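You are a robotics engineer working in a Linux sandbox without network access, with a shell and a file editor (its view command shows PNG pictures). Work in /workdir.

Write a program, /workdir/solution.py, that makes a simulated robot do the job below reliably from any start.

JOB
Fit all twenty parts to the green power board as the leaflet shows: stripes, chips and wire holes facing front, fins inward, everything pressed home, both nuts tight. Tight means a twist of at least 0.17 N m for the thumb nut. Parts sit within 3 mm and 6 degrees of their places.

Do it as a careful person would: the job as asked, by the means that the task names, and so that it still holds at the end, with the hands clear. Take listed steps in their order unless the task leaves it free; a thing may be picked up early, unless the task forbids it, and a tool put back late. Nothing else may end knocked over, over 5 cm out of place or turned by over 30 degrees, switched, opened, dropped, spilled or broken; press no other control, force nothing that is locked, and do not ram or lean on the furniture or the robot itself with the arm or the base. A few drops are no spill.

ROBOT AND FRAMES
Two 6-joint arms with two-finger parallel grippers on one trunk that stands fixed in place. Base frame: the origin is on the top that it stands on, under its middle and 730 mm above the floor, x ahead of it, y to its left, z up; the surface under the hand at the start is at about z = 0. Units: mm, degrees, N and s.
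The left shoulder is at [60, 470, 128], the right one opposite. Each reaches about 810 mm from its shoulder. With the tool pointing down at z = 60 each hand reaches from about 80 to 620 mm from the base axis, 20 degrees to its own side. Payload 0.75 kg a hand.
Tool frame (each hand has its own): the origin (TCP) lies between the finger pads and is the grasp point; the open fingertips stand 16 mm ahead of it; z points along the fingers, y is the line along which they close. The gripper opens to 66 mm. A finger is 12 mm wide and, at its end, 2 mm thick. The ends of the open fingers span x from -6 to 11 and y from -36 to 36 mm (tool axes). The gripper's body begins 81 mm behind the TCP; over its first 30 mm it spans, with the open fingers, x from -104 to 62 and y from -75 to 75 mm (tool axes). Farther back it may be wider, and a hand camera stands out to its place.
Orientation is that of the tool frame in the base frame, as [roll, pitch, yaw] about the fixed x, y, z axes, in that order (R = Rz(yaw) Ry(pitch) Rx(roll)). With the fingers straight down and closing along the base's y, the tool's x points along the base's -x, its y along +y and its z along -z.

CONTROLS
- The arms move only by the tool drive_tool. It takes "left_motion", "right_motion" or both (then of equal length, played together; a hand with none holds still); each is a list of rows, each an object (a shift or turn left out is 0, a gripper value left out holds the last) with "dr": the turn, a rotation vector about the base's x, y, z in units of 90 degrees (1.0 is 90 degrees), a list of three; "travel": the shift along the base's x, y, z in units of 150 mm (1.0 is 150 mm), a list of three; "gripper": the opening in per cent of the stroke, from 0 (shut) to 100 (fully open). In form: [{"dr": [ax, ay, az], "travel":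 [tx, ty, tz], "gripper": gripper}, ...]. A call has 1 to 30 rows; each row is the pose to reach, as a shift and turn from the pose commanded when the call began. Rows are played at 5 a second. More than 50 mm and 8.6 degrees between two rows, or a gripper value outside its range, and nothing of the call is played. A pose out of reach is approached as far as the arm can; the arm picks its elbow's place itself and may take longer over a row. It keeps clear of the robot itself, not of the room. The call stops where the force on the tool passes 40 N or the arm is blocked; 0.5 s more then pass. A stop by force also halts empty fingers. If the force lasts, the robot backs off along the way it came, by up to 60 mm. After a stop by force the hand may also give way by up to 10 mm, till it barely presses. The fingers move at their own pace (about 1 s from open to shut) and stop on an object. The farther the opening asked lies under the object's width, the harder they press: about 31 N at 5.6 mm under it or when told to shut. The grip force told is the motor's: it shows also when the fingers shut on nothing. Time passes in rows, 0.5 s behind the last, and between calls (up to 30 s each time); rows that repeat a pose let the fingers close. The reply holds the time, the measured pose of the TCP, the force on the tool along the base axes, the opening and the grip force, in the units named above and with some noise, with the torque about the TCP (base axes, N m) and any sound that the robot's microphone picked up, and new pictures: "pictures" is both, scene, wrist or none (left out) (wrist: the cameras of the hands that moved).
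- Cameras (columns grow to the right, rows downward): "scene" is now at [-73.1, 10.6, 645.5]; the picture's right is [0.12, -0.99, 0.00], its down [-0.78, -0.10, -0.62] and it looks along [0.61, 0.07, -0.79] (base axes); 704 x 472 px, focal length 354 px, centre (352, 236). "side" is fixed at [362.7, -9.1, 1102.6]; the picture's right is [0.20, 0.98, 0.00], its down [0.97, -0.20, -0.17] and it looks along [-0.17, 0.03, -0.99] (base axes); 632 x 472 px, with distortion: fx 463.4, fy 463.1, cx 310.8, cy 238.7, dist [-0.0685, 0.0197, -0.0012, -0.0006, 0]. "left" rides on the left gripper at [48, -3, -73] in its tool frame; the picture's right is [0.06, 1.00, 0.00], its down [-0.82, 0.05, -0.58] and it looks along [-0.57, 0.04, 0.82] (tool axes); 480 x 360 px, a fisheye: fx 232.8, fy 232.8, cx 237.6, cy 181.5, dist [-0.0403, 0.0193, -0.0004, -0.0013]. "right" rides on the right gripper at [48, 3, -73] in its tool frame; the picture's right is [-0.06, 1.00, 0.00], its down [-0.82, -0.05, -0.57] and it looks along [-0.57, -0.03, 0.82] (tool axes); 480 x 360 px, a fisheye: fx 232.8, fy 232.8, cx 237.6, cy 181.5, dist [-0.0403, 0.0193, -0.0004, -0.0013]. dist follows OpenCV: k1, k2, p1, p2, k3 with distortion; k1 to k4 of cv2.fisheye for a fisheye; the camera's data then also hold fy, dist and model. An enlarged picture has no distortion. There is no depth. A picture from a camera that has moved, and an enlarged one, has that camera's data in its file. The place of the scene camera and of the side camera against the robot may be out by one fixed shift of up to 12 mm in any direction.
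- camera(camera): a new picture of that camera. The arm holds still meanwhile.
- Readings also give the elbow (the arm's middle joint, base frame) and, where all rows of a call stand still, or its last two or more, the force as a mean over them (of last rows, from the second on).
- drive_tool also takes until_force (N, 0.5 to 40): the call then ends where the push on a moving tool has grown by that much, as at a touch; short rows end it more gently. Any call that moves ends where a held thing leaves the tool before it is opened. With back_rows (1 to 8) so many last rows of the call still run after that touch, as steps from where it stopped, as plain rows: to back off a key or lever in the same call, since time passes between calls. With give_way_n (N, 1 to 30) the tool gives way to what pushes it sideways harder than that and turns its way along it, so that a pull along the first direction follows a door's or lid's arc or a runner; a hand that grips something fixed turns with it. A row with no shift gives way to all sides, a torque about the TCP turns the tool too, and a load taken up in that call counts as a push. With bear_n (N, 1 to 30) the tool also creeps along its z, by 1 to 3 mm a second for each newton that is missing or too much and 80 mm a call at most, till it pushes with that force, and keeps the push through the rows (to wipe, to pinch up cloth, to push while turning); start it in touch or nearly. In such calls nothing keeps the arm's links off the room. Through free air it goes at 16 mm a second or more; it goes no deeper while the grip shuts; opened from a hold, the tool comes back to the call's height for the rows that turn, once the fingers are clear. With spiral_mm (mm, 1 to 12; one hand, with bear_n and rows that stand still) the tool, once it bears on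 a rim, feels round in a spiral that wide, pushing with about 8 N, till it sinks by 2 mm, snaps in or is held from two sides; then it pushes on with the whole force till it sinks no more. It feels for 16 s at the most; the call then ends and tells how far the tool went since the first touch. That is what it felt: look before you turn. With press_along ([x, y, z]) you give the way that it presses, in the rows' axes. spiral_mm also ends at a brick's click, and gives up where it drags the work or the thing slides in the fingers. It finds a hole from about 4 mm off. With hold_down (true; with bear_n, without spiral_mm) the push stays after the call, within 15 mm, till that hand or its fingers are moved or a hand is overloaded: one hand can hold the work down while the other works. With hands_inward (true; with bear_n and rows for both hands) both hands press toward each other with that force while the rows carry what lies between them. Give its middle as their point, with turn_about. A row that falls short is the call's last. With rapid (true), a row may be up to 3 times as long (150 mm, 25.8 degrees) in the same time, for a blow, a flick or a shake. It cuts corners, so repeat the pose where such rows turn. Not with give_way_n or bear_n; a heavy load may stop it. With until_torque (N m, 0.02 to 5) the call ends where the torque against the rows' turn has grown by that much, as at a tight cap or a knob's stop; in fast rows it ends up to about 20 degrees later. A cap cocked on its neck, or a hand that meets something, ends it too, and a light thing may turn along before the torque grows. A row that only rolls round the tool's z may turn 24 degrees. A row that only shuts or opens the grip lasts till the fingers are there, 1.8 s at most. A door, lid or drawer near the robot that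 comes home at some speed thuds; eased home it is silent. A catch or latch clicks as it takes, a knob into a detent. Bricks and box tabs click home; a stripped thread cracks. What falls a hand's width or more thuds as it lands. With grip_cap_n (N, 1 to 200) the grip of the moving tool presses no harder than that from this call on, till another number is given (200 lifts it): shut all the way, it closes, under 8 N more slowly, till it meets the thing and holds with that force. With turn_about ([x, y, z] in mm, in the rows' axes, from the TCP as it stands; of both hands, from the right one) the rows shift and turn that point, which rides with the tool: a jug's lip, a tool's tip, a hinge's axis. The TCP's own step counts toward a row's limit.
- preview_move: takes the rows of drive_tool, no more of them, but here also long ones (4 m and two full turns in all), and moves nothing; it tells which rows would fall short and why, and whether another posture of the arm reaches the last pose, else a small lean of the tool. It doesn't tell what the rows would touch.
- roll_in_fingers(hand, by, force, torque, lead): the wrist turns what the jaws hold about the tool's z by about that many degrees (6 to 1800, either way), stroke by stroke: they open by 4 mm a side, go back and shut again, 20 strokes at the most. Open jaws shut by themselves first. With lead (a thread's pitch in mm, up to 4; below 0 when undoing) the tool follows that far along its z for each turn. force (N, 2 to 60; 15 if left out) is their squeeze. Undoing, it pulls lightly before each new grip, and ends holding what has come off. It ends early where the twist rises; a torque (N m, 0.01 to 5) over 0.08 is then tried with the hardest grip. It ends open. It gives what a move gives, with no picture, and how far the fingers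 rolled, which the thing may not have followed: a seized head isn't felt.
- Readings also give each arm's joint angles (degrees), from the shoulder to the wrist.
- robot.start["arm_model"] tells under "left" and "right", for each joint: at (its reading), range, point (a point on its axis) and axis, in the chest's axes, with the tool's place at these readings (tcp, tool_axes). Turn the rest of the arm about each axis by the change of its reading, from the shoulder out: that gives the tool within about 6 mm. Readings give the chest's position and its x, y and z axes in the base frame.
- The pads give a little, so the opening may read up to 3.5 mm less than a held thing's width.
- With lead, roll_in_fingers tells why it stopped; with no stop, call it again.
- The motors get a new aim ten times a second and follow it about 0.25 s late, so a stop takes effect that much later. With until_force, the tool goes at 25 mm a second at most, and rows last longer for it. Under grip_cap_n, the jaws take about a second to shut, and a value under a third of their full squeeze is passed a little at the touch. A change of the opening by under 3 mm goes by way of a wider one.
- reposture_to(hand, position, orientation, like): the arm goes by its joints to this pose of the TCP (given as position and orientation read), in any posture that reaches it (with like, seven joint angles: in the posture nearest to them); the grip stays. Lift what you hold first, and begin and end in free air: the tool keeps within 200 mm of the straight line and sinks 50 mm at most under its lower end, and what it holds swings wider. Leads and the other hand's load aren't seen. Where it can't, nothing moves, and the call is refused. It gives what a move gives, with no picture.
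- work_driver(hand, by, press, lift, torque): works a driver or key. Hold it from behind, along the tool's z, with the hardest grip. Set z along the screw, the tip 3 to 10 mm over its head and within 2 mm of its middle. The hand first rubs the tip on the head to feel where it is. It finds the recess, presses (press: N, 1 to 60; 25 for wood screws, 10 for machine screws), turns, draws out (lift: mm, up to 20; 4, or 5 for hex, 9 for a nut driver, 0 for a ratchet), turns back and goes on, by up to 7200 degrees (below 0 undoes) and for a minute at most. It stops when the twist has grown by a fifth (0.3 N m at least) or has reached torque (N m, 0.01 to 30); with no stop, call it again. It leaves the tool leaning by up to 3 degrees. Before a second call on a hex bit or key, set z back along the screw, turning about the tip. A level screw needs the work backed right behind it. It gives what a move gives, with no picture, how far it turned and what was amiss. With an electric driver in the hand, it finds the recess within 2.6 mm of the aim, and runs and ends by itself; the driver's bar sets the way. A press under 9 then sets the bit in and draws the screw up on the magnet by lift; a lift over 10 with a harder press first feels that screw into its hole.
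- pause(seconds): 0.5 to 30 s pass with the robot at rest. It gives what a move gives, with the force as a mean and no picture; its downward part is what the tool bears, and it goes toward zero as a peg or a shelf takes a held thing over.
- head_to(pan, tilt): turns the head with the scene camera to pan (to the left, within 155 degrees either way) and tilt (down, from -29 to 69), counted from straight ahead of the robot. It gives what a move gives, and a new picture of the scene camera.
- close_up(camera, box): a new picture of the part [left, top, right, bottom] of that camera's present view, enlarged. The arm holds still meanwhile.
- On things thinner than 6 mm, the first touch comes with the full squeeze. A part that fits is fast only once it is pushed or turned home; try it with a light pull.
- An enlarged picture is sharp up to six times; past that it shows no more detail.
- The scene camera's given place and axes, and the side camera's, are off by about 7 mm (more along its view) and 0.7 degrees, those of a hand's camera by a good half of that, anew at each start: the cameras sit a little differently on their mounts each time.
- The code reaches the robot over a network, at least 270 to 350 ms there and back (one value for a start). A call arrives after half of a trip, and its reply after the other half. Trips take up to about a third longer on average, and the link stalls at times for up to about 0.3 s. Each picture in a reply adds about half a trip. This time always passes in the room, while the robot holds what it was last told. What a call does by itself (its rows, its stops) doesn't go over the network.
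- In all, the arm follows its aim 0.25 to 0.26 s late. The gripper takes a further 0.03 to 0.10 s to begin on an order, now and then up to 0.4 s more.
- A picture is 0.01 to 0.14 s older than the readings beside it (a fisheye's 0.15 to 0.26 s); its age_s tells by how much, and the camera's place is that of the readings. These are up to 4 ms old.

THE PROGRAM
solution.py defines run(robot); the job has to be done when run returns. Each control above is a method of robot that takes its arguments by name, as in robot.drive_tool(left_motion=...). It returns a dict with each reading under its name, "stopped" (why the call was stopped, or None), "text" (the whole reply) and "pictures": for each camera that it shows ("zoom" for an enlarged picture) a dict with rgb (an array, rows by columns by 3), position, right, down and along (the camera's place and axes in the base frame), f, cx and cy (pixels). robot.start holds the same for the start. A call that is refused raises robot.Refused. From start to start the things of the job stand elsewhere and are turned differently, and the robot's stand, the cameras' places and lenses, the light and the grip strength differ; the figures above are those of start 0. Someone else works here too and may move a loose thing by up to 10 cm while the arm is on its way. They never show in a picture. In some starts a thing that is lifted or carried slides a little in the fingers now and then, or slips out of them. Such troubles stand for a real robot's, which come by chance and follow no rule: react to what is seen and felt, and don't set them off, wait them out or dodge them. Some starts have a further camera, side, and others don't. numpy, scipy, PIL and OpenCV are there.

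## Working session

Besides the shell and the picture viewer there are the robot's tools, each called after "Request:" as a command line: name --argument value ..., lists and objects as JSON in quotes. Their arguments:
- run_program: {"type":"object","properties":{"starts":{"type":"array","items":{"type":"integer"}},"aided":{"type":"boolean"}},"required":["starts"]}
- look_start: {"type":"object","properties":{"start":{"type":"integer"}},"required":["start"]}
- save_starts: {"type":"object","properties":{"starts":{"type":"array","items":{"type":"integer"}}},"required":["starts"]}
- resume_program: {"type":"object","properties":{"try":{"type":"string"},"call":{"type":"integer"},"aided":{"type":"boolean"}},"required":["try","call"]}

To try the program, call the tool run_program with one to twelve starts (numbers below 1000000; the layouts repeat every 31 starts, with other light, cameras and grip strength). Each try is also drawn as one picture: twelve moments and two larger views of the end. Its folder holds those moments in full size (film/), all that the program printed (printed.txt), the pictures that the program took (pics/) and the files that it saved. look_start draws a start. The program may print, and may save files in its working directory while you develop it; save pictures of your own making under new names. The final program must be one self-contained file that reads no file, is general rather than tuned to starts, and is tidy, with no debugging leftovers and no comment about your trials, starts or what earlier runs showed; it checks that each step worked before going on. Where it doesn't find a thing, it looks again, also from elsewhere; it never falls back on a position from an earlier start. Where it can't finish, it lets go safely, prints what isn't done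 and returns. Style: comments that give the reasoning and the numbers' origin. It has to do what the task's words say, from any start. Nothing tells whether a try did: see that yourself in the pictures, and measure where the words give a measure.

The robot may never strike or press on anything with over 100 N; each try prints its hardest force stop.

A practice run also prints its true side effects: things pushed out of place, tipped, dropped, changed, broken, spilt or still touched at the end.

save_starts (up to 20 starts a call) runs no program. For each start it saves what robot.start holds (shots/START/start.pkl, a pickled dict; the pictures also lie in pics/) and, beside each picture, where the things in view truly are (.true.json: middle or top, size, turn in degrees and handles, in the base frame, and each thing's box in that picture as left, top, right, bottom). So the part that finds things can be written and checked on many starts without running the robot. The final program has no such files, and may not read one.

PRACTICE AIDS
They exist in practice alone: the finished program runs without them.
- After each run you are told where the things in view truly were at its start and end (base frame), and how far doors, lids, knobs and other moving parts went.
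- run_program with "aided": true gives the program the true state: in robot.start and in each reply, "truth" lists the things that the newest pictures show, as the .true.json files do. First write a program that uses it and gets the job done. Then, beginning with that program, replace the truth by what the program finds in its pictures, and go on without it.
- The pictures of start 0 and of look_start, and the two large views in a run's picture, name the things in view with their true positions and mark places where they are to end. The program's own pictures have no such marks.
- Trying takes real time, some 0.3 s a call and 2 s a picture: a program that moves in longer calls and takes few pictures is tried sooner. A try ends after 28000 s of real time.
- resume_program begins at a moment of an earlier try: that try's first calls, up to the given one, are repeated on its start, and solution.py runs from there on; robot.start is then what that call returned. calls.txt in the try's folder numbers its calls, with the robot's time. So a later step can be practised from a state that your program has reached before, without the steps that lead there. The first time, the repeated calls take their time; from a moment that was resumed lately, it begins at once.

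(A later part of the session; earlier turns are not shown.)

```bash
cd /workdir; cat src/a_geo.py src/b_see.py
```

```text
import functools
import itertools

import cv2
import numpy as np
from scipy.spatial import ConvexHull
from scipy.spatial.distance import cdist
from scipy.spatial.transform import Rotation


# ------------------------------------------------------------------------------------------------
# Poses are 4 x 4 matrices, in millimetres. Angles are in degrees unless a name says otherwise.
# ------------------------------------------------------------------------------------------------

def pose(x=0.0, y=0.0, z=0.0, yaw=0.0, pitch=0.0, roll=0.0):
    T = np.eye(4)
    T[:3, :3] = Rotation.from_euler('xyz', [roll, pitch, yaw], degrees=True).as_matrix()
    T[:3, 3] = x, y, z
    return T


def step(d):
    """The pose of a shift d[:3] and a rotation vector d[3:]."""
    T = np.eye(4)
    T[:3, :3] = Rotation.from_rotvec(d[3:], degrees=True).as_matrix()
    T[:3, 3] = d[:3]
    return T


def unstep(T):
    return np.r_[T[:3, 3], Rotation.from_matrix(T[:3, :3]).as_rotvec(degrees=True)]


def apply(T, points):
    return np.asarray(points) @ T[:3, :3].T + T[:3, 3]


def yaw_of(T):
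    return np.degrees(np.arctan2(T[1, 0], T[0, 0]))


def tilt_of(T):
    return np.degrees(np.arccos(min(1.0, T[2, 2])))


def wrap(angle, period=360.0):
    return (angle + period / 2) % period - period / 2


inv = np.linalg.inv
norm = np.linalg.norm


# ------------------------------------------------------------------------------------------------
# Things are modelled as coloured convex solids; prints and holes are very flat solids on top.
# ------------------------------------------------------------------------------------------------

class Solid:
    """The convex hull of some points. One that isn't `traced` only hides what lies behind it."""

    def __init__(self, points, colour, traced=True):
        self.points, self.colour, self.traced = np.asarray(points, float), colour, traced

    def moved(self, T):
        return Solid(apply(T, self.points), self.colour, self.traced)


def box(x, y, z, colour, bevel=0.0, traced=True):
    """A box over three ranges (a number r stands for -r to r), its edges cut off by `bevel`."""
    spans = np.array([(-s, s) if np.isscalar(s) else s for s in (x, y, z)], float)
    middle, half = spans.mean(1), np.abs(spans[:, 1] - spans[:, 0]) / 2
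    corners = np.array(list(itertools.product((-1, 1), repeat=3)))
    cuts = 1 - np.eye(3) if bevel else np.zeros((1, 3))
    return Solid(np.vstack([middle + corners * (half - bevel * c) for c in cuts]), colour, traced)


def arc(radius, z, start=0.0, end=360.0, sides=48):
    a = np.radians(np.linspace(start, end, sides, endpoint=end - start < 360))
    return np.c_[radius * np.cos(a), radius * np.sin(a), np.full(sides, z)]


def turned(profile, colour, traced=True, **kw):
    """A body of revolution about z, from (radius, z) pairs."""
    return Solid(np.vstack([arc(r, z, **kw) for r, z in profile]), colour, traced)


def flat(outline, colour, layer=1):
    """A print on a level face: a pyramid so low that only its rim shows as an edge."""
    rim = np.asarray(outline, float) + (0, 0, 0.004 * layer)
    return Solid(np.vstack([rim, rim.mean(0) + (0, 0, 0.003)]), colour)


def disc(x, y, z, radius, colour, layer=1):
    return flat(arc(radius, z, sides=32) + (x, y, 0), colour, layer)


def patch(x, y, z, half_x, half_y, colour, layer=1):
    return flat([(x + i * half_x, y + j * half_y, z) for i in (-1, 1) for j in (-1, 1)], colour, layer)


class Shape:
    """Solids joined to one rigid thing, with the tables that rays and edge tracing need."""

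    def __init__(self, solids):
        self.solids = solids
        self.points = np.vstack([s.points for s in solids])
        self.colours = np.array([s.colour for s in solids], float)
        self.centres = np.array([(s.points.min(0) + s.points.max(0)) / 2 for s in solids])
        self.radii = np.array([norm(s.points - c, axis=1).max() for s, c in zip(solids, self.centres)])
        self.planes, ends, faces, first = [], [np.zeros((0, 2), int)], [np.zeros((0, 2, 3))], 0
        for solid in solids:
            hull = ConvexHull(solid.points)
            self.planes.append(hull.equations[np.unique(hull.equations.round(6), axis=0, return_index=True)[1]])
            i, k = np.nonzero(hull.neighbors > np.arange(len(hull.neighbors))[:, None])
            normals = np.stack([hull.equations[i, :3], hull.equations[hull.neighbors[i, k], :3]], 1)
            real = solid.traced & ((normals[:, 0] * normals[:, 1]).sum(1) < 0.9999)
            ends.append(first + np.c_[hull.simplices[i, (k + 1) % 3], hull.simplices[i, (k + 2) % 3]][real])
            faces.append(normals[real])
            first += len(solid.points)
        self.ends, self.faces = np.vstack(ends), np.vstack(faces)
        self.sharp = (self.faces[:, 0] * self.faces[:, 1]).sum(1) < np.cos(np.radians(25))

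    def blank(self):
        """The same thing without edges to trace."""
        return Shape([Solid(s.points, s.colour, False) for s in self.solids])


def cast(things, origin, rays):
    """Distance, colour and index of the first of `things`, (shape, pose) pairs, on each unit ray."""
    distance = np.full(len(rays), np.inf)
    colour, which = np.full((len(rays), 3), np.nan), np.full(len(rays), -1)
    for index, (shape, T) in enumerate(things):
        o, d = apply(inv(T), origin), rays @ T[:3, :3]
        centres = shape.centres - o
        passes = (centres ** 2).sum(1)[:, None] - (centres @ d.T) ** 2 < shape.radii[:, None] ** 2
        for k in np.nonzero(passes.any(1))[0]:
            near, planes = np.nonzero(passes[k])[0], shape.planes[k]
            slope = d[near] @ planes[:, :3].T
            t = -(planes[:, :3] @ o + planes[:, 3]) / np.where(slope == 0, 1e-12, slope)
            enter, leave = np.where(slope < 0, t, 0).max(1), np.where(slope >= 0, t, np.inf).min(1)
            hit = (enter < leave) & (enter < distance[near])
            distance[near[hit]], colour[near[hit]], which[near[hit]] = enter[hit], shape.colours[k], index
    return distance, colour, which


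def gap(points, things):
    """The least distance of the points from `things`, rather too small than too large."""
    least = 30.0
    for shape, T in things:
        local = apply(inv(T), points)
        for k in np.nonzero(cdist(shape.centres, local).min(1) < shape.radii + least)[0]:
            planes, own = shape.planes[k], shape.solids[k].points
            from_box = norm(local - np.clip(local, own.min(0), own.max(0)), axis=1)
            from_faces = (local @ planes[:, :3].T + planes[:, 3]).max(1)
            least = min(least, np.where(from_box > 0, np.maximum(from_box, from_faces), from_faces).min())
    return least


def skin(solids, parts=7):
    """Points spread over the faces of the solids."""
    shares = np.array([(i, j, parts - i - j) for i in range(parts + 1) for j in range(parts + 1 - i)]) / parts
    points = [(shares @ s.points[ConvexHull(s.points).simplices]).reshape(-1, 3) for s in solids]
    return np.unique(np.vstack(points).round(1), axis=0)
# ------------------------------------------------------------------------------------------------
# Finding modelled things in pictures
# ------------------------------------------------------------------------------------------------

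def camera_pose(picture):
    T = np.eye(4)
    T[:3, :3] = Rotation.from_matrix(np.array([picture[k] for k in ('right', 'down', 'along')]).T).as_matrix()
    T[:3, 3] = picture['position']
    return T


class View:
    """A picture without distortion, and the pose that its camera is taken to have."""

    def __init__(self, picture, T):
        self.rgb = cv2.GaussianBlur(picture['rgb'].astype(np.float32), (0, 0), 0.7)
        self.f, self.centre, self.T = picture['f'], np.array([picture['cx'], picture['cy']]), T
        self.size = np.array(self.rgb.shape[1::-1])
        self.raw = picture['rgb']  #DBG

    def project(self, points):
        p = apply(inv(self.T), points)
        return self.f * p[..., :2] / np.maximum(p[..., 2:], 1.0) + self.centre

    def rays(self, pixels):
        d = np.c_[(pixels - self.centre) / self.f, np.ones(len(pixels))] @ self.T[:3, :3].T
        return d / norm(d, axis=1)[:, None]

    def holds(self, pixels, margin=3):
        return ((pixels > margin) & (pixels < self.size - margin)).all(-1)

    def read(self, pixels):
        """Colours at a two-dimensional array of places; a pixel's middle lies at .5."""
        return cv2.remap(self.rgb, (pixels - 0.5).astype(np.float32), None, cv2.INTER_CUBIC,
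                         borderMode=cv2.BORDER_REPLICATE)


def tint(rgb):
    """Log colour, with brightness counting little: it changes with shade, the hue hardly does."""
    logs = np.log(np.maximum(rgb, 0) + 12)
    return logs - 0.6 * logs.mean(-1, keepdims=True)


class Trace:
    """Points on the edges of `things` that the view should show, and the edges found near them."""

    def __init__(self, view, things, others, spacing=4.0, most=900):
        self.view = view
        eye, ends, self.source = view.T[:3, 3], [], []
        for shape, T in things:
            towards = apply(inv(T), eye) - shape.points[shape.ends[:, 0]]
            lit = (shape.faces * towards[:, None]).sum(2) > 0
            shown = shape.ends[(lit[:, 0] != lit[:, 1]) | (shape.sharp & lit.all(1))]
            ends.append(apply(T, shape.points)[shown])
            self.source.append(shown)
        ends = np.vstack(ends)
        depth = apply(inv(view.T), ends.mean(1))[:, 2]
        pixels = view.project(ends)
        seen = (depth > 20) & (pixels.max(1) > 0).all(1) & (pixels.min(1) < view.size).all(1)
        across = np.cross(ends[:, 1] - ends[:, 0], (ends.mean(1) - eye) / norm(ends.mean(1) - eye, axis=1)[:, None])
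        lengths = np.r_[0, np.cumsum(seen * norm(across, axis=1) * view.f / np.maximum(depth, 20))]
        marks = np.arange(spacing / 2, lengths[-1], spacing)
        edge = np.searchsorted(lengths, marks) - 1
        share = (marks - lengths[edge]) / (lengths[edge + 1] - lengths[edge])
        direction = ends[edge, 1] - ends[edge, 0]
        points = ends[edge, 0] + share[:, None] * direction
        pixels = view.project(points)
        along = view.project(points + 1e-3 * direction) - pixels
        normals = along[:, ::-1] * (1, -1) / np.maximum(norm(along, axis=1), 1e-12)[:, None]
        keep = np.nonzero(view.holds(pixels))[0]
        sides = np.vstack([pixels[keep] + s * normals[keep] for s in (0, -1, 1)])
        distance, colour, _ = cast(things + others, eye, view.rays(sides))
        free = np.nonzero(distance[:len(keep)] > norm(points[keep] - eye, axis=1) - 0.3)[0]
        free = free[np.linspace(0, len(free) - 1, min(most, len(free))).astype(int)]
        keep, colour = keep[free], colour.reshape(3, -1, 3)[:, free]
        self.points, self.pixels, self.normals = points[keep], pixels[keep], normals[keep]
        self.edge, self.share = edge[keep], share[keep]
        self.contrast = tint(colour[2]) - tint(colour[1])

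    def slopes(self, pivot):
        """How far each point moves across its edge, in pixels, per unit of a step made at `pivot`."""
        local = apply(inv(pivot), self.points)
        moved = [self.view.project(apply(pivot @ step(0.01 * e), local)) for e in np.eye(6)]
        return np.stack([((m - self.pixels) * self.normals).sum(1) / 0.01 for m in moved], 1)

    def measure(self, reach, folds=True):
        """Offsets and weights of the likeliest edges within `reach` pixels of each point.

        Folds within one colour are faint and would be drawn to a stronger edge next to them, so
        they are of use only once the pose is nearly right.
        """
        s = np.arange(-reach - 3, reach + 4.0)
        line = self.pixels[:, None] + s[:, None] * self.normals[:, None]
        aside = self.normals[:, None, ::-1] * (1, -1)
        rgb = sum(self.view.read(line + t * aside) for t in (-1.5, 0, 1.5)) / 3
        rise = norm(rgb[:, 3:-1] - rgb[:, 1:-3], axis=2)
        left, mid, right = rise[:, :-2], rise[:, 1:-1], rise[:, 2:]
        peak = (mid > left) & (mid >= right) & self.view.holds(line[:, 3:-3], 1)
        offset = s[3:-3] + 0.5 * (left - right) / np.minimum(left - 2 * mid + right, -1e-6)
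        strength = (mid / (rgb[:, 3:-3].mean(2) + 40)) ** 2
        # An edge between two known colours has to change the right way; a fold may change either way.
        change = tint(rgb[:, 5:-1]) - tint(rgb[:, 1:-5])
        contrast = np.nan_to_num(self.contrast)[:, None]
        agree = (change * contrast).sum(2) / (norm(change, axis=2) * norm(contrast, axis=2) + 1e-6)
        known = norm(contrast, axis=2) > 0.05
        self.sure = known[:, 0] | np.isnan(self.contrast[:, 0])
        trust = np.where(known, np.clip(0.35 + 0.8 * agree, 0.03, 1), np.where(self.sure[:, None], 0.7, 0.3 * folds))
        weight = peak * trust * strength / (strength + 0.12 ** 2)
        best = np.argsort(-weight, axis=1)[:, :5 + int(reach) // 8]
        return np.take_along_axis(offset * peak, best, 1), np.take_along_axis(weight, best, 1)


def match(slopes, offsets, weights, blur, starts, stiffness, centre):
    """Moves each of the steps `starts` to where the edges agree best; gives them and their scores.

    Each point is drawn to the found edges within about `blur` pixels; a spring of the given
    stiffness ties the step to `centre`. Neighbouring points err together, so they count a fraction.
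    """
    steps, count = starts, 0.3
    for _ in range(4):
        gap = offsets - (steps @ slopes.T)[..., None]
        pull = weights * np.exp(-0.5 * (gap / blur) ** 2)
        total = pull.sum(2) + 0.15
        hold = count * pull.sum(2) / total / blur ** 2
        information = np.einsum('hn,ni,nj->hij', hold, slopes, slopes, optimize=True) + stiffness
        force = count * ((pull * gap).sum(2) / total / blur ** 2) @ slopes - (steps - centre) @ stiffness
        steps = steps + np.linalg.solve(information, force[..., None])[..., 0]
    spring = 0.5 * np.einsum('hi,ij,hj->h', steps - centre, stiffness, steps - centre)
    return steps, count * np.log(total / 0.15).sum(1) - spring, information


class Fit:
    """Shifts and turns `things` as one until their edges lie on those in the views.

    `sigma` is how far they may be off, as a step (mm, degrees) made at the pose `pivot`. The result
    has `move` (to multiply their poses with), `step`, `error` (its standard deviations), `count`
    (the edge points in view) and `quality` (the share of them that the picture bears out).
    """

    def __init__(self, views, things, others, pivot, sigma):
        sigma = np.array(sigma, float)
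        stiffness = np.diag(sigma ** -2.0)
        self.step, self.error, self.move = np.zeros(6), sigma, np.eye(4)
        self.count = self.quality = self.score = 0
        random = np.random.default_rng(0)
        for stage in range(4):
            moved = [(shape, self.move @ T) for shape, T in things]
            self.traces = [Trace(view, moved, others, most=(350, 500, 900, 900)[stage]) for view in views]
            self.traces = [t for t in self.traces if len(t.points) > 8]
            if not self.traces:
                return
            slopes = np.vstack([t.slopes(self.move @ pivot) for t in self.traces])
            width = (1.0, 0.25, 0.0, 0.0)[stage]
            doubt = np.percentile(norm(slopes * sigma, axis=1), 80) * width
            found = [t.measure(int(np.clip(2.5 * doubt, 5, 90)), folds=stage == 3) for t in self.traces]
            offsets, weights = (np.vstack(f) for f in zip(*found))
            steps, blur = np.zeros((1, 6)), max(doubt / 4, (1.5, 1.5, 1.5, 0.9)[stage])
            if width:
                # Try many steps drawn from the doubt, and follow the most promising ones.
                steps = np.vstack([steps, random.normal(size=(1500, 6)) * sigma * width])
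                grid = np.arange(-100, 101.0)
                table = (weights[:, None] * np.exp(-0.5 * ((offsets[:, None] - grid[:, None]) / blur) ** 2)).sum(2)
                at = np.clip((steps @ slopes.T).round().astype(int) + 100, 0, 200)
                scores = np.log(table + 0.15)[np.arange(len(slopes)), at].sum(1)
                steps = steps[np.r_[0, np.argsort(-scores)[:24]]]
            while True:
                steps, scores, information = match(slopes, offsets, weights, blur, steps, stiffness, -self.step)
                best = np.argsort(-scores)[:max(4, len(steps) * 2 // 3)]
                steps, scores, information = steps[best], scores[best], information[best]
                if blur <= (2.5, 1.2, 0.8, 0.6)[stage]:
                    break
                blur *= 0.65
            self.step = unstep(step(self.step) @ step(steps[0]))
            self.move = pivot @ step(self.step) @ inv(pivot)
        sure = np.concatenate([t.sure for t in self.traces])
        gap = offsets - (slopes @ steps[0])[:, None]
        self.borne = (weights * (np.abs(gap) < 1.2)).max(1) > 0.25
        self.count, self.quality = sure.sum(), self.borne[sure].sum() / max(sure.sum(), 1)
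        self.error, self.score = np.sqrt(np.diag(inv(information[0]))), scores[0]


def find(view, things, pivot, reach, yaws, grain, ground=(), cover=()):
    """Rough search for `things` within `reach` of `pivot`, turned about it by any of `yaws`.

    The picture is redrawn as seen from above on the plane of the pivot, at `grain` mm a pixel, and
    compared by colour with the model drawn the same way, on a rim of `ground`; what `cover` hides is
    left out. Gives (misfit, move) pairs, the best first.
    """
    eye, origin = view.T[:3, 3], pivot[:3, 3]
    corners = np.vstack([apply(T, shape.points) for shape, T in things])
    cast_down = eye + (corners - eye) * ((origin[2] - eye[2]) / (corners[:, 2:] - eye[2]))
    half = min(int(norm(cast_down - origin, axis=1).max() / grain) + 4, 80)
    shift = int(reach / grain)

    def plane(n):
        x, y = np.mgrid[-n:n + 1, -n:n + 1] * grain
        return origin + np.stack([x, y, 0 * x], -1)

    pixels = view.project(plane(half + shift))
    hidden = cast(cover, eye, view.rays(pixels.reshape(-1, 2)))[2].reshape(pixels.shape[:2]) >= 0
    seen = cv2.erode((view.holds(pixels) & ~hidden).astype(np.float32), np.ones((3, 3)))
    image = cv2.GaussianBlur(tint(view.read(pixels)), (0, 0), 0.6) * seen[..., None]
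    rays = plane(half).reshape(-1, 3) - eye
    rays /= norm(rays, axis=1)[:, None]
    results = []
    for yaw in yaws:
        turn = pose(*origin, yaw) @ pose(*-origin)
        _, colour, which = cast([(shape, turn @ T) for shape, T in things] + list(ground), eye, rays)
        mask = ((which >= 0) & (which < len(things))).reshape(2 * half + 1, -1).astype(np.float32)
        if ground:
            mask = cv2.dilate(mask, np.ones((7, 7))) * (which >= 0).reshape(mask.shape)
        model = (np.nan_to_num(tint(colour)).reshape(*mask.shape, 3) * mask[..., None]).astype(np.float32)

        def total(a, b):
            return cv2.matchTemplate(a.astype(np.float32), b.astype(np.float32), cv2.TM_CCORR)

        # Mean squared difference over the pixels in view, less most of what a colour cast explains.
        count = total(seen, mask)
        square = total((image ** 2).sum(2), mask) - 2 * total(image, model) + total(seen, (model ** 2).sum(2))
        count_safe = np.maximum(count, 1)
        bias = sum((total(image[..., c], mask) - total(seen, model[..., c])) ** 2 for c in range(3))
        misfit = (square - 0.7 * bias / count_safe) / count_safe
        misfit[count < max(0.6 * count.max(), 1)] = np.inf
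        i, j = np.unravel_index(np.argmin(misfit), misfit.shape)
        results.append((misfit[i, j], pose((i - shift) * grain, (j - shift) * grain) @ turn))
    return sorted(results, key=lambda r: r[0])
```

```bash
cd /workdir; cat src/c_models.py src/e_kit.py
```

```text
# ------------------------------------------------------------------------------------------------
# The kit. Sizes were measured from enlarged pictures taken from several sides. The board's frame
# lies in the middle of its top face, x to the back and y to the left. A part's frame lies in the
# middle of the face that it stands on, and is parallel to the board's once the part is fitted.
# ------------------------------------------------------------------------------------------------

GREEN, FOAM, TABLE = (40, 92, 58), (105, 140, 168), (68, 108, 94)
WHITE, BLACK, HOLE, STEEL = (200, 205, 205), (36, 36, 40), (12, 12, 14), (145, 152, 165)
YELLOW, BLUE, NAVY, RED = (185, 165, 35), (35, 75, 160), (38, 46, 85), (150, 42, 48)
LIME, BROWN, BRASS, COPPER = (48, 140, 70), (128, 64, 40), (120, 100, 25), (150, 95, 50)


def relay():
    return [box(P('relay.x', 10), P('relay.y', 15), (0, P('relay.h', 22)), BLACK, P('relay.b', 1))]


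def film_capacitor():
    return [box(P('film.x', 7.5), P('film.y', 16), (0, P('film.h', 25)), YELLOW, P('film.b', 1))]


def large_transformer():
    top = P('lT.h', 44)
    return [box(P('lT.bx', 20), P('lT.by', 20), (0, P('lT.bh', 4)), BLACK, P('lT.bb', 0.6)),
            box(P('lT.x', 9), P('lT.y', 26.7), (P('lT.z', 4), top - 0.2), BLACK, P('lT.b', 1)),
            box(P('lT.tx', 6), P('lT.ty', 27), (4, top), YELLOW, 0.2),
            box(P('lT.cx', 22), P('lT.cy', 18), (P('lT.c0', 11), P('lT.c1', 36)), YELLOW, P('lT.cb', 4))]


def small_transformer():
    top = P('sT.h', 25)
    return [box(P('sT.bx', 12.5), P('sT.by', 11), (0, P('sT.bh', 3)), BLACK, P('sT.bb', 0.6)),
            box(P('sT.x', 5.5), P('sT.y', 13.2), (P('sT.z', 3), top - 0.2), BLACK, P('sT.b', 1)),
            box(P('sT.tx', 3.5), P('sT.ty', 13.5), (3, top), BLUE, 0.2),
            box(P('sT.cx', 12), P('sT.cy', 9), (P('sT.c0', 7), P('sT.c1', 20)), BLUE, P('sT.cb', 2.5))]


def choke():
    r, w, b, inner = P('chk.r', 17.8), P('chk.w', 9), P('chk.b', 1.5), P('chk.i', 7)
    loop = [(r, w - b), (r - b, w), (inner + b, w), (inner, w - b)]
    wire = Solid([(x, j * P('chk.t', 0.7), k * z) for x, z in loop for j in (-1, 1) for k in (-1, 1)], COPPER)
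    ring = [wire.moved(pose(yaw=P('chk.a', 0) * 3 + k * 360 / 22)) for k in range(22)]
    ring.append(turned([(P('chk.cr', 16.3), k * P('chk.cw', 7.5)) for k in (-1, 1)], (60, 115, 75), traced=False))
    return [box(P('chk.bx', 10), P('chk.by', 16), (0, P('chk.bh', 3)), WHITE, P('chk.bb', 0.6)),
            *[s.moved(pose(0, 0, P('chk.z', 21), pitch=90)) for s in ring]]


def striped_capacitor():
    r, h, b, s = P('cap.r', 15), P('cap.h', 45), P('cap.b', 1.2), P('cap.s', 26)
    stripe = [(r + 0.1, P('cap.s0', 3)), (r + 0.1, h - b), (r - b + 0.1, h + 0.05)]
    return [turned([(r, 0), (r, h - b), (r - b, h)], NAVY),
            turned(stripe, WHITE, start=180 - s, end=180 + s, sides=8),
            flat(np.vstack([arc(r - b + 0.1, h + 0.05, 180 - s, 180 + s, 8), [(-1, 0, h + 0.05)]]), WHITE),
            disc(0, 0, h + 0.06, P('cap.d', 11.5), (170, 174, 184), 2)]


def heat_sink():
    """Fins towards -x; the two transistors sit on the back."""
    y, h, back = P('hs.y', 45), P('hs.h', 42), P('hs.back', 12)
    return [box((P('hs.front', -12), back), y, (h - 1.2, h), STEEL, 0.3),
            box((-12, back), y, (0, h - 1.3), STEEL, traced=False),
            *[box((back, P('hs.tx', 16.5)), (k * P('hs.t0', 14), k * P('hs.t1', 30)), (P('hs.tz0', 10), P('hs.tz1', 31)),
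                  BLACK, 0.6) for k in (-1, 1)]]


def fan():
    side = P('fan.w', 7.5)
    hubs = [disc(0, 0, side, P('fan.hub', 8), WHITE).moved(pose(0, 0, 25, roll=r)) for r in (-90, 90)]
    return [box(P('fan.x', 25), side, (0, P('fan.h', 50)), BLACK), *hubs]


def clamp_bar():
    h = P('bar.h', 9)
    return [box(P('bar.x', 20), P('bar.y', 46), (0, h), BROWN),
            *[disc(0, k * P('bar.hy', 30), h, P('bar.hr', 3), HOLE) for k in (-1, 1)]]


def thumb_nut():
    r, h, b = P('nut.r', 11.2), P('nut.h', 16), P('nut.b', 0.6)
    return [turned([(r, P('nut.z', 6)), (r, h - b), (r - b, h)], BLACK),
            turned([(P('nut.n', 6), 0), (P('nut.n', 6), 6)], BLACK, traced=False),
            disc(0, 0, h, P('nut.hole', 3), HOLE)]


def fuse():
    """Its frame lies in the middle of its axis."""
    r, end, cap = P('fuse.r', 5.1), P('fuse.l', 19), P('fuse.c', 10.5)
    caps = [turned([(r, k * cap), (r, k * (end - 0.9)), (r - 0.9, k * end)], STEEL) for k in (-1, 1)]
    tube = turned([(P('fuse.t', 4.9), -cap), (P('fuse.t', 4.9), cap)], (200, 195, 175))
    return [s.moved(pose(roll=90)) for s in (tube, *caps)]


def terminal_block():
    x, h = P('term.x', 7), P('term.h', 16)
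    wires = [patch(0, k * P('term.p', 7.6), x, P('term.wh', 3), P('term.ww', 2.5), HOLE).moved(pose(0, 0, P('term.wz', 6), pitch=-90))
             for k in (-1, 0, 1)]
    screws = [disc(P('term.sx', 0), k * P('term.p', 7.6), h + P('term.sz', 0.3), P('term.sr', 2.3), STEEL) for k in (-1, 0, 1)]
    return [box(x, P('term.y', 12.5), (0, h), LIME, P('term.b', 0.8)), *wires, *screws]


def blue_card():
    t = P('card.t', 0.8)
    return [box(t, P('blue.y', 25), (0, P('blue.h', 30)), BLUE, 0.2),
            box((P('card.cx', -3.3), -t), (P('blue.c0', -6), P('blue.c1', 14)), (P('blue.cz0', 12), P('blue.cz1', 20)), BLACK, 0.5)]


def red_card():
    t = P('card.t', 0.8)
    return [box(t, P('red.y', 19), (0, P('red.h', 30)), RED, 0.2),
            box((P('card.cx', -3.3), -t), (P('red.c0', -5), P('red.c1', 11)), (P('red.cz0', 12), P('red.cz1', 20)), BLACK, 0.5)]


def board():
    solids = [box(P('pcb.x', 100), P('pcb.y', 140), (-1.6, 0), GREEN),
              box(106, 146, (-10, -2), (60, 62, 68), traced=False),
              box(118, 158, (-20, -10), (105, 112, 125), traced=False)]
    line = P('pcb.line', 0.3)

    def pads(x, y, places):
        for dx, dy in places:
            solids.extend([disc(x + dx, y + dy, 0, P('pcb.ring', 3), (165, 170, 170), 3), disc(x + dx, y + dy, 0, P('pcb.hole', 1.55), HOLE, 4)])

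    def printed(x, y, half_x, half_y, places):
        solids.extend([patch(x, y, 0, half_x + line, half_y + line, WHITE), patch(x, y, 0, half_x - line, half_y - line, GREEN, 2)])
        pads(x, y, places)

    for y in (115, 73, 31, -11):
        r = P('pcb.capr', 16)
        solids += [disc(-70, y, 0, r + line, WHITE),
                   flat(arc(r - line, 0, -P('pcb.capa', 125), P('pcb.capa', 125), 32) + (-70, y, 0), GREEN, 2)]
        pads(-70, y, [(-5, 0), (5, 0)])
    for y in (100, 42):
        printed(-22, y, P('pcb.fx', 8.5), P('pcb.fy', 17), [(0, -13.5), (0, 13.5)])
    for x in (26, 74):
        printed(x, 60, P('pcb.hx', 13), P('pcb.hy', 46), [(0, -36), (0, 36)])
    printed(-12, -16, P('pcb.sx', 13.5), P('pcb.sy', 14.5), itertools.product((-10, 10), (-8, 8)))
    printed(62, -36, P('pcb.lx', 23), P('pcb.ly', 28), itertools.product((-17, 17), (-15, 15)))
    printed(74, -109, P('pcb.cx', 12), P('pcb.cy', 19), [(0, -12), (0, 12)])
    printed(28, -109, P('pcb.rx', 11), P('pcb.ry', 16), [(6, 11), (-6, 11), (0, -11)])
    for y in (P('post.y0', 30), P('post.y1', 90)):
        r, h, s, top = P('post.r', 4), P('post.h', 40), P('post.s', 2.5), P('post.top', 62)
        solids += [s.moved(pose(P('post.x', 50), y)) for s in (
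            turned([(r, 0), (r, h)], BRASS, sides=6), turned([(s, h), (s, top - s), (0.7 * s, top - 0.3 * s), (0.1, top)], WHITE, sides=16))]
    for k in (-1, 1):
        x0, x1, x2, y0, y1, h = P('g.x0', 18), P('g.x1', 25.5), P('g.x2', 28.5), P('g.y0', 8), P('g.y1', 11), P('g.h', 14)
        walls = [box((k * x1, k * x2), y1, (0, h), WHITE, P('g.b', 0.7))]
        walls += [box((k * x0, k * x1), (j * y0, j * y1), (0, h), WHITE, P('g.b', 0.7)) for j in (-1, 1)]
        solids += [s.moved(pose(P('g.x', 50), P('g.y', 124))) for s in walls]

    def socket(x, y, half_x, half_y, height, wall_x, wall_y, colour):
        solids.extend([box((x - half_x, x + half_x), (y - half_y, y + half_y), (0, height), colour),
                       patch(x, y, height, half_x - wall_x, half_y - wall_y, np.array(colour) * 0.4)])

    socket(P('sb.x', -14), P('sb.y', -100), P('s.hx', 5), P('sb.hy', 26), P('s.h', 8), P('s.wx', 3.5), P('s.wy', 4), WHITE)
    socket(P('sr.x', -47), P('sr.y', -94), P('s.hx', 5), P('sr.hy', 20), P('s.h', 8), P('s.wx', 3.5), P('s.wy', 4), WHITE)
    socket(P('st.x', -79), P('st.y', -118), P('st.hx', 8), P('st.hy', 13), P('st.h', 9), P('st.wx', 3), P('st.wy', 3), LIME)
    for k in (-1, 1):
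        y0, y1, h = P('cl.y0', 11.5), P('cl.y1', 17.5), P('cl.h', 13)
        clip = [box((j * P('cl.x0', 5.3), j * P('cl.x1', 7.3)), (k * y0, k * y1), (0, h), BRASS, 0.4) for j in (-1, 1)]
        clip += [box(6, (k * y0, k * y1), (0, P('cl.z', 3)), BRASS),
                 box(P('cl.sx', 3), (k * P('cl.s0', 19.6), k * P('cl.s1', 21.6)), (0, P('cl.sh', 10)), BRASS, 0.4)]
        solids += [s.moved(pose(P('cl.x', -79), P('cl.y', -65))) for s in clip]
    for k in (-1, 1):
        solids.append(box(11, (k * 136, k * 158), (-10, P('knob.h', 12)), RED, traced=False))
    return solids


def finger():
    """The finger on the tool's +y side with the grip shut: a wedge that meets the other at its tip."""
    tip = [(P('f.near', 7.3), 0, 16), (P('f.far', -2.4), 0, 16)]
    root = [(x, y, -25) for x in (P('f.nx', 16), P('f.fx', -16.5)) for y in (P('f.ny', 4), P('f.oy', 18))]
    knuckle = turned([(12, 6.5), (12, 28)], BLACK, traced=False, sides=16).moved(pose(13.5, 0, -49, roll=-90))
    shank = Solid([(x, y, z) for x, y0, z in ((16.5, 3.3, -24), (-17, 3.3, -24), (21, 6, -60), (-30, 6, -55), (21, 6, -80), (-21, 6, -80))
                   for y in (y0, 20 if z > -30 else 36)], BLACK, traced=False)
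    return [Solid(tip + root, BLACK), knuckle, shank]


def finger_pair(opening):
    right = finger()
    left = [s.moved(np.diag([1, -1, 1, 1.0])) for s in right]
    return [s.moved(pose(y=opening / 2)) for s in right] + [s.moved(pose(y=-opening / 2)) for s in left]


def gripper_body():
    """What stands behind the fingers: the body as the robot's data give it, and the camera."""
    return [box((-104, 62), 75, (-111, -81), BLACK), box((32, 76), 23, (-105, -62), BLACK)]


def mat(half_x, half_y):
    """Its frame lies in the middle of the foam's top face."""
    return [box(half_x, half_y, (P('mat.z', -10), 0), FOAM), box(half_x, half_y, (-14, P('mat.z', -10)), BLACK, traced=False)]
# ------------------------------------------------------------------------------------------------
# The twenty parts, in the leaflet's order
# ------------------------------------------------------------------------------------------------

BOARD_HEIGHT, MAT_HEIGHT = 22.0, 14.0          # top faces of the board and of the foam, over the table


class Trouble(Exception):
    """A step didn't work."""


def pinch(width, turn, z, x=0.0):
    """A width between the fingers and where it is: the middle, with y the line along which they close."""
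    return width, pose(x, 0, z, turn)


def grip_at(frame, lean):
    """The tool's pose for a pinch. Leaning towards its camera, the hand reaches farther."""
    return frame @ pose(pitch=-lean) @ DOWN @ inv(TIPS)


class Part:
    """One part and how it is handled.

    side     the arm that handles it, which is also its mat's side
    rest     its pose on its mat, as the kit is packed
    place    its pose on the board
    pinches  where it is held for fitting, the best first; low, since it can pivot between the fingers
    travel   how far it goes down from the first touch to its place
    snaps    whether it is heard to snap in
    stop     how far over its place it comes to rest when pressed: a nut is screwed down the rest
    """

    def __init__(self, name, solids, side, rest, place, pinches, travel=6.0, snaps=False, stop=0.0):
        self.name, self.shape, self.side, self.rest, self.place = name, Shape(solids), side, rest, place
        self.pinches, self.travel, self.snaps, self.stop = pinches, travel, snaps, stop
        self.top = self.shape.points[:, 2].max()
        self.T, self.state = None, 'loose'


def kit():
    film = [pinch(32, 0, 9), pinch(15, 90, 9)]
    nut = [pinch(23, turn, 6) for turn in (135, 90, 0, 45)]
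    cap = [pinch(30, turn, 12) for turn in (90, 60, 120, 30, 150, 0)]
    card = [pinch(5, 90, 20, x=-1.6)]          # on the chip
    caps = [(-95.3, 0, -11), (-31.4, 180, 31), (32.3, 90, 73), (96.1, 0, 115)]
    return [
        Part('relay', relay(), 'right', pose(-78, -81), pose(28, -109), [pinch(30, 0, 8), pinch(20, 90, 8)]),
        Part('small transformer', small_transformer(), 'right', pose(-12, -84.5), pose(-12, -16),
             [pinch(27, 0, 11), pinch(24, 90, 11)]),
        Part('right film capacitor', film_capacitor(), 'left', pose(-37, 25.5), pose(-22, 42), film),
        Part('left film capacitor', film_capacitor(), 'left', pose(-37, 94.6), pose(-22, 100), film),
        Part('terminal block', terminal_block(), 'right', pose(-78, -4), pose(-80, -118, 10),
             [pinch(24, 0, 5), pinch(14, 90, 5)], 8, True),
        Part('fuse', fuse(), 'right', pose(-78, 77, 12), pose(-82, -64, 9.2), [pinch(9.6, 90, -4)], 7, True),
        Part('ring choke', choke(), 'right', pose(66, -52, yaw=-90), pose(74, -109), [pinch(18, 90, 10)]),
        Part('large transformer', large_transformer(), 'right', pose(66, 36), pose(62, -36), [pinch(41.5, 90, 21)]),
        Part('fan', fan(), 'left', pose(93, -71, yaw=-90), pose(50, 125), [pinch(50, 90, 24), pinch(15, 0, 28)], 17.5),
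        Part('rear heat sink', heat_sink(), 'left', pose(21.2, 65.5), pose(74, 60), [pinch(24, 90, 24)]),
        Part('front heat sink', heat_sink(), 'left', pose(21.2, -65.5), pose(26, 60, yaw=180), [pinch(24, 90, 24)]),
        Part('clamp bar', clamp_bar(), 'left', pose(93, 50), pose(50, 60, 42), [pinch(40, 90, 2.5)], 20.5),
        Part('right thumb nut', thumb_nut(), 'left', pose(-37, -99), pose(50, 30, 51), nut, 11.5, stop=4.5),
        Part('left thumb nut', thumb_nut(), 'left', pose(-37, -39), pose(50, 90, 51), nut, 11.5, stop=4.5),
        *[Part(f'striped capacitor {k + 1}', striped_capacitor(), 'left', pose(-98, y, yaw=yaw), pose(-70, to), cap, 6.5, True)
          for k, (y, yaw, to) in enumerate(caps)],
        Part('red card', red_card(), 'right', pose(-14, -12.2, yaw=180), pose(-47, -94, 10), card, 8, True),
        Part('blue card', blue_card(), 'right', pose(-10.4, 72.2), pose(-14, -100, 10), card, 8, True),
    ]
```

```bash
cd /workdir; cat src/d_arm.py
```

```text
# ------------------------------------------------------------------------------------------------
# One arm. Its readings lie up to 25 mm and 7 degrees from the truth, but steadily so: the hand's
# camera measures the difference, and it is kept as an error of the joint angles.
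# ------------------------------------------------------------------------------------------------

JOINTS = [0, 1, 3, 4, 5, 6]                    # the third of the seven readings never moves
DOWN = pose(yaw=180, roll=180)                 # fingers down, closing along y, camera in front
TIPS = pose(2.5, 0, 16)                        # the middle between the fingertips, in the tool frame
FULL_OPENING = 66.0
WIDE = (80, 10, 400, 330)                      # the part of a hand's picture that looks past the fingers
# Friction stops each joint this far short of its aim (the shoulder's share grows with the reach),
# and the arm's weight pulls the joints off their aims by about the second set of angles.
PLAY, PLAY_PER_MM = np.array([0.1, 0.3, 0.4, 0.2, 0.25, 0.2]), np.array([0, 0.0015, 0, 0, 0, 0])
USUAL_SAG = np.array([0, 0.7, 0.55, -0.1, -0.2, 0])
# The joints' springs in N mm per square degree, so that force x (mm per degree) / this is degrees.
STIFFNESS = np.array([13.0, 80.0, 70.0, 10.0, 11.0, 3.2])


class Link:
    """The robot, with its newest readings."""

    def __init__(self, robot):
        self.robot, self.reading = robot, robot.start
        self.heard = ''           # sounds since this was last emptied

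    def call(self, name, **arguments):
        reply = getattr(self.robot, name)(**arguments)
        if 'left_position' in reply:
            self.reading = reply
        self.heard += str(reply.get('heard', ''))
        dbg_call(name, arguments, reply)  #DBG
        return reply

    def close_up(self, camera, pixels, size, least):
        """An enlarged picture that holds the pixels, at least `least` wide."""
        middle = (pixels.min(0) + pixels.max(0)) / 2
        half = np.minimum(np.maximum(np.ptp(pixels, axis=0), least), size) / 2
        middle = np.clip(middle, half, size - half)
        frame = [int(round(v)) for v in np.r_[middle - half, middle + half]]
        return self.call('close_up', camera=camera, box=frame)['pictures']['zoom']


@functools.lru_cache(maxsize=64)
def fingers(opening):
    return Shape(finger_pair(opening))


@functools.lru_cache(maxsize=64)
def hand_skin(opening):
    wedges, knuckles, shanks = (finger_pair(opening)[k::3] for k in range(3))
    return np.vstack([skin(wedges, 10), skin(knuckles, 1), skin(shanks, 3), skin(gripper_body(), 6)])


def blend(samples, q):
    """A smooth blend of (joint angles, value) samples that passes through the last one."""
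    if not samples:
        return np.zeros(6)
    seen, values = (np.array(v) for v in zip(*samples[-60:]))

    def likeness(a, b, width):
        return np.exp(-0.5 * (((a[:, None] - b) / (width * np.array([1, 1, 1, 1, 1, 2]))) ** 2).sum(2))

    weights = np.linalg.solve(4 + likeness(seen, seen, 45) + 0.1 * np.eye(len(seen)), values)
    here, last = (4 + likeness(np.array([q, seen[-1]]), seen, 45)) @ weights
    return here + (values[-1] - last) * likeness(q[None], seen[-1:], 25)[0, 0]


class Arm:
    def __init__(self, link, side):
        self.link, self.side = link, side
        start = link.reading
        model, chest = start['arm_model'][side], np.array(start['chest position'])
        self.rest, self.limits = np.array(model['at'])[JOINTS], np.array(model['range'])[JOINTS]
        self.points, self.axes = np.array(model['point'])[JOINTS] + chest, np.array(model['axis'])[JOINTS]
        self.axes /= norm(self.axes, axis=1)[:, None]
        self.rest_tool = pose(*(np.array(model['tcp']) + chest))
        self.rest_tool[:3, :3] = Rotation.from_matrix(np.array(model['tool_axes']).T).as_matrix()
        self.lens = {k: v for k, v in start['pictures'][side].items() if k != 'rgb'}
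        self.lens_size = np.array(start['pictures'][side]['rgb'].shape[1::-1])
        self.mount = inv(self.read()) @ camera_pose(self.lens)
        self.fixes = []           # (joint angles as read, their error) of each look
        self.sag, self.sags = USUAL_SAG, []      # as it is now, and (joint angles, sag) at earlier stops
        self.command = pose(*self.get('position') + (0, 0, 3)) @ DOWN    # as far as the rows tell
        self.adrift = False       # whether a stop has left the command unsure
        self.held = None          # (shape, pose in the tool frame) of what the fingers hold

    # Kinematics

    def forward(self, q, jacobian=False):
        T, axes, points = np.eye(4), [], []
        for axis, point, angle in zip(self.axes, self.points, q - self.rest):
            axes.append(T[:3, :3] @ axis)
            points.append(apply(T, point))
            turn = step(np.r_[point, axis * angle])
            turn[:3, 3] -= turn[:3, :3] @ point
            T = T @ turn
        T = T @ self.rest_tool
        if jacobian:
            return T, np.r_[np.radians(np.cross(axes, T[:3, 3] - points)).T, np.transpose(axes)]
        return T

    def solve(self, T, q=None):
        """Joint angles for a pose, from a guess or in the usual posture; None if there are none."""
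        if q is None:
            heading = np.degrees(np.arctan2(*(T[1::-1, 3] - self.points[0, 1::-1])))
            sense = np.sign(self.axes[0, 2])
            q = np.array([sense * heading, 10, 90, 0, 70, sense * wrap(heading - yaw_of(T @ DOWN))])
        for _ in range(40):
            now, jacobian = self.forward(q, True)
            miss = np.r_[T[:3, 3] - now[:3, 3], unstep(T @ inv(now))[3:]]
            if norm(miss) < 1e-3:
                return np.r_[q[:5], wrap(q[5])]
            change = np.linalg.solve(jacobian, miss)
            q = q + change * min(1, 15 / np.abs(change).max())
        return None

    def get(self, name):
        return np.array(self.link.reading[f'{self.side}_{name}'])

    def read(self):
        return pose(*self.get('position'), *self.get('orientation')[::-1])

    def joints(self):
        q = self.get('joint angles')[JOINTS]
        exact = self.solve(self.read(), q)
        return q if exact is None else exact

    def error(self, q):
        return blend(self.fixes, q)

    def tool(self):
        """Where the tool truly is, as far as is known."""
        q = self.joints()
        return self.forward(q + self.error(q))

    def aim(self, T):
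        """The joint readings at which the tool truly has the pose T; None if it's out of reach."""
        true = self.solve(T)
        if true is None:
            return None
        q = true - self.error(true - self.error(true))
        inside = (q > self.limits[:, 0] + 2) & (q < self.limits[:, 1] - 2)
        return q if inside.all() else None

    # Moves

    def rows(self, path):
        return [{'travel': ((T[:3, 3] - self.command[:3, 3]) / 150).tolist(),
                 'dr': (unstep(T @ inv(self.command))[3:] / 90).tolist()} for T in path]

    def drive(self, path, opening=None, **options):
        """Commands a list of poses, five a second."""
        for first in range(0, len(path), 25):
            rows = self.rows(path[first:first + 25])
            if opening is not None:
                rows[0]['gripper'] = float(np.clip(100 * opening / FULL_OPENING, 0, 100))
            reply = self.link.call('drive_tool', **{self.side + '_motion': rows}, **options)
            self.command = path[first + len(rows) - 1]
            # A stop leaves the arm slack where it is; a search that ran out leaves it pulling sideways.
            if reply['stopped'] or 'spiral_mm' in options or any('out of reach' in key for key in reply):
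                self.command, self.adrift = self.forward(self.joints() - self.sag), True
                if not reply['stopped']:
                    self.regain_command()
                break
        return reply

    def regain_command(self):
        """Rows only tell changes. A move to a pose given in full makes the command known again."""
        T = self.forward(self.joints() - self.sag)
        turn = Rotation.from_matrix(T[:3, :3]).as_euler('xyz', degrees=True)
        try:
            self.link.call('reposture_to', hand=self.side, position=T[:3, 3].tolist(), orientation=turn.tolist(),
                           like=self.get('joint angles').tolist())
        except self.link.robot.Refused:
            return
        self.command, self.adrift = T, False

    def commanded(self):
        q = self.solve(self.command, self.joints())
        return self.joints() if q is None else q

    def between(self, q0, q1, share):
        """A pose on the straight way. The hand turns as its joints would, so the wrist can't wind past its stop."""
        T = self.forward(q0 + share * (q1 - q0))
        T[:3, 3] = (1 - share) * self.forward(q0)[:3, 3] + share * self.forward(q1)[:3, 3]
        return T

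    def line(self, q0, q1, pace):
        """Rows from q0 to q1 that start and end gently, at most `pace` mm and 8 degrees apart."""
        marks = [self.between(q0, q1, s) for s in np.linspace(0, 1, 9)]
        angle = 8 * max(norm(unstep(b @ inv(a))[3:]) for a, b in zip(marks, marks[1:]))
        count = int(np.ceil(1.3 * max(norm(marks[-1][:3, 3] - marks[0][:3, 3]) / pace, angle / 8, 0.1)))
        return [self.between(q0, q1, 0.5 * t + 0.5 * t * t * (3 - 2 * t)) for t in np.arange(1, count + 1) / count]

    def needed(self, T):
        q = self.aim(T)
        if q is None:
            raise Trouble('out of reach')
        return q

    def clears_itself(self, T):
        """Whether the hand can come down on T without meeting the arm's own base."""
        outward = np.r_[T[:2, 3] - self.points[0, :2], 0]
        if norm(outward) > 280:
            return True
        # The command may lie some millimetres lower and nearer than the pose that it brings about.
        joints = [self.aim(pose(*(shift - 5 * outward / norm(outward))) @ T) for shift in ((0, 0, 105), (0, 0, 50), (0, 0, -6))]
        if any(q is None for q in joints):
            return False
        path = self.line(self.commanded(), joints[0], 45)[::4] + [self.forward(q) for q in joints]
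        reply = self.link.call('preview_move', **{self.side + '_motion': self.rows(path)})
        return not any('fall short' in key for key in reply)

    def lead(self, q, change):
        """What a command needs beyond the angles q for the joints to go on the way of `change`."""
        reach = norm(self.forward(q)[:2, 3] - self.points[0, :2])
        return np.clip(change / 0.1, -1, 1) * (PLAY + PLAY_PER_MM * reach) - self.sag

    def move(self, T, opening=None, pace=45.0, free=True):
        """Goes straight to the true pose T.

        The first row takes up the joints' play, so that all of them set off together. A short move
        through `free` air shows how far the sag was misjudged.
        """
        if free and self.adrift:
            self.regain_command()
        q0, q1 = self.joints(), self.needed(T)
        early, late = self.solve(self.between(q0, q1, 0.05), q0), self.solve(self.between(q0, q1, 0.95), q1)
        if early is None or late is None:
            raise Trouble('out of reach')
        start = q0 + self.lead(q0, 20 * (early - q0))
        far = np.abs(q1 - q0)[:3].max() > 15
        if far:
            self.sags.append((q0, self.sag))
            weights = [np.exp(-0.5 * (norm((q - q1)[1:3]) / 15) ** 2) for q, _ in self.sags]
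            self.sag = np.average([USUAL_SAG] + [sag for _, sag in self.sags], 0, [0.1] + weights)
        path = self.line(self.commanded(), start, 45) + self.line(start, q1 + self.lead(q1, 20 * (q1 - late)), pace)
        reply = self.drive(path + path[-1:] * int(far), opening)
        if free and not far and not reply['stopped']:
            self.sag = self.sag + 0.5 * np.minimum(np.abs(q1 - q0) / 0.1, 1) * np.clip(self.joints() - q1, -0.6, 0.6)
        note('    moved', unstep(inv(T @ DOWN) @ self.tool() @ DOWN), 'sag', self.sag, 'far' if far else '')  #DBG
        return reply

    def press(self, T, force, point):
        """Bears down, at a point in the tool frame, on what holds the tool at the true pose T.

        Each joint is bent by just what that force asks of it, so that nothing is pushed sideways.
        """
        q = self.needed(T)
        tool, jacobian = self.forward(q, True)
        lever = apply(tool, point) - tool[:3, 3]
        sinking = -(jacobian[2] + np.radians(np.cross(jacobian[3:].T, lever)[:, 2]))
        downward = np.linalg.solve(jacobian, [0, 0, -3, 0, 0, 0])
        path = self.line(self.commanded(), q + self.lead(q, downward) + force * sinking / STIFFNESS, 5)
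        return self.drive(path + path[-1:] * 2)

    def slacken(self, opening=None):
        """Takes the command back to where the arm is."""
        path = self.line(self.commanded(), self.joints() - self.sag, 8)
        return self.drive(path + path[-1:] * (1 if opening is None else 2), opening)

    def roll(self, angle, pace=20.0, **options):
        """Turns the last joint alone, clockwise from above for a positive angle."""
        turns = np.linspace(0, angle, int(np.ceil(abs(angle) / pace)) + 1)[1:]
        return self.drive([self.command @ pose(yaw=a) for a in turns], **options)

    def grip(self, opening, **options):
        return self.drive([self.command], opening, **options)

    # Looks

    def view(self, points=None):
        """A picture of the hand's camera: a wide one, or an enlarged one of points in the tool frame."""
        if points is None:
            pixels = np.reshape(WIDE, (2, 2))
        else:
            p = apply(inv(self.mount), points)
            radius = np.hypot(p[:, 0], p[:, 1])[:, None] + 1e-9
            pixels = self.lens['f'] * p[:, :2] / radius * np.arctan2(radius, p[:, 2:]) + (self.lens['cx'], self.lens['cy'])
            pixels = np.clip(np.vstack([pixels - 12, pixels + 12]), WIDE[:2], WIDE[2:])
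        picture = self.link.close_up(self.side, pixels, self.lens_size, 80)
        return View(picture, self.tool() @ self.mount)

    def carried(self, tool):
        """The fingers and what they hold, for the tool at a given pose."""
        things = [(fingers(round(float(self.get('opening')))), tool)]
        return things + ([(self.held[0], tool @ self.held[1])] if self.held else [])

    def measure_mount(self):
        """The camera sits some millimetres off its stated place; the fingertips show by how much.

        A look at another opening has to bear the result out.
        """
        for count, opening in enumerate((40, 26, 48, 32)):
            self.grip(opening)
            view = self.view(apply(TIPS, [(x, y, z) for x in (-15, 15) for y in (-40, 40) for z in (0, -30)]))
            view.T = self.mount
            tips = Shape(finger_pair(float(self.get('opening'))))
            fit = Fit([view], [(tips, np.eye(4))], [], self.mount, [4, 4, 5, 0.15, 0.15, 0.3])
            dbg_fit('mount', fit, view)  #DBG
            if fit.quality > 0.6:
                agrees = count and norm(fit.step[:3]) < 1.5
                self.mount = self.mount @ step(-fit.step / 2) if agrees else inv(fit.move) @ self.mount
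                if agrees:
                    return
        raise Trouble('the fingers are not seen')

    def take_bearings(self, things, pivot):
        """Looks at things whose poses are known and learns where the tool is. Gives the picture."""
        view, q = self.view(), self.joints()
        cover = self.carried(view.T @ inv(self.mount))
        near = self.fixes and np.abs(q - self.fixes[-1][0]).max() < 15
        doubts = [[1.5, 1.5, 2, 0.7, 0.7, 0.7]] if near else []
        fit, move = None, np.eye(4)
        for doubt in doubts + ([[4, 4, 4, 1.5, 1.5, 1.5]] if self.fixes else []):
            fit = Fit([view], things, cover, pivot, doubt)
            if fit.quality > 0.65:
                break
        if not fit or fit.quality <= 0.65:
            for _, rough in find(view, things, pivot, 45, range(-9, 10, 3), 1.8, cover=cover)[:3]:
                other = Fit([view], [(shape, rough @ T) for shape, T in things], cover, rough @ pivot, [3, 3, 9, 3, 3, 2.5])
                if not fit or other.quality > fit.quality:
                    fit, move = other, rough
                if fit.quality > 0.65:
                    break
        dbg_fit('bearings', fit, view, unstep(inv(pivot) @ fit.move @ move @ pivot))  #DBG
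        if fit.quality < 0.5 or fit.count < 60:
            return None
        view.T = inv(fit.move @ move) @ view.T
        true = self.solve(view.T @ inv(self.mount), q)
        if true is None:
            return None
        self.fixes.append((q, wrap(true - q)))
        return view
```

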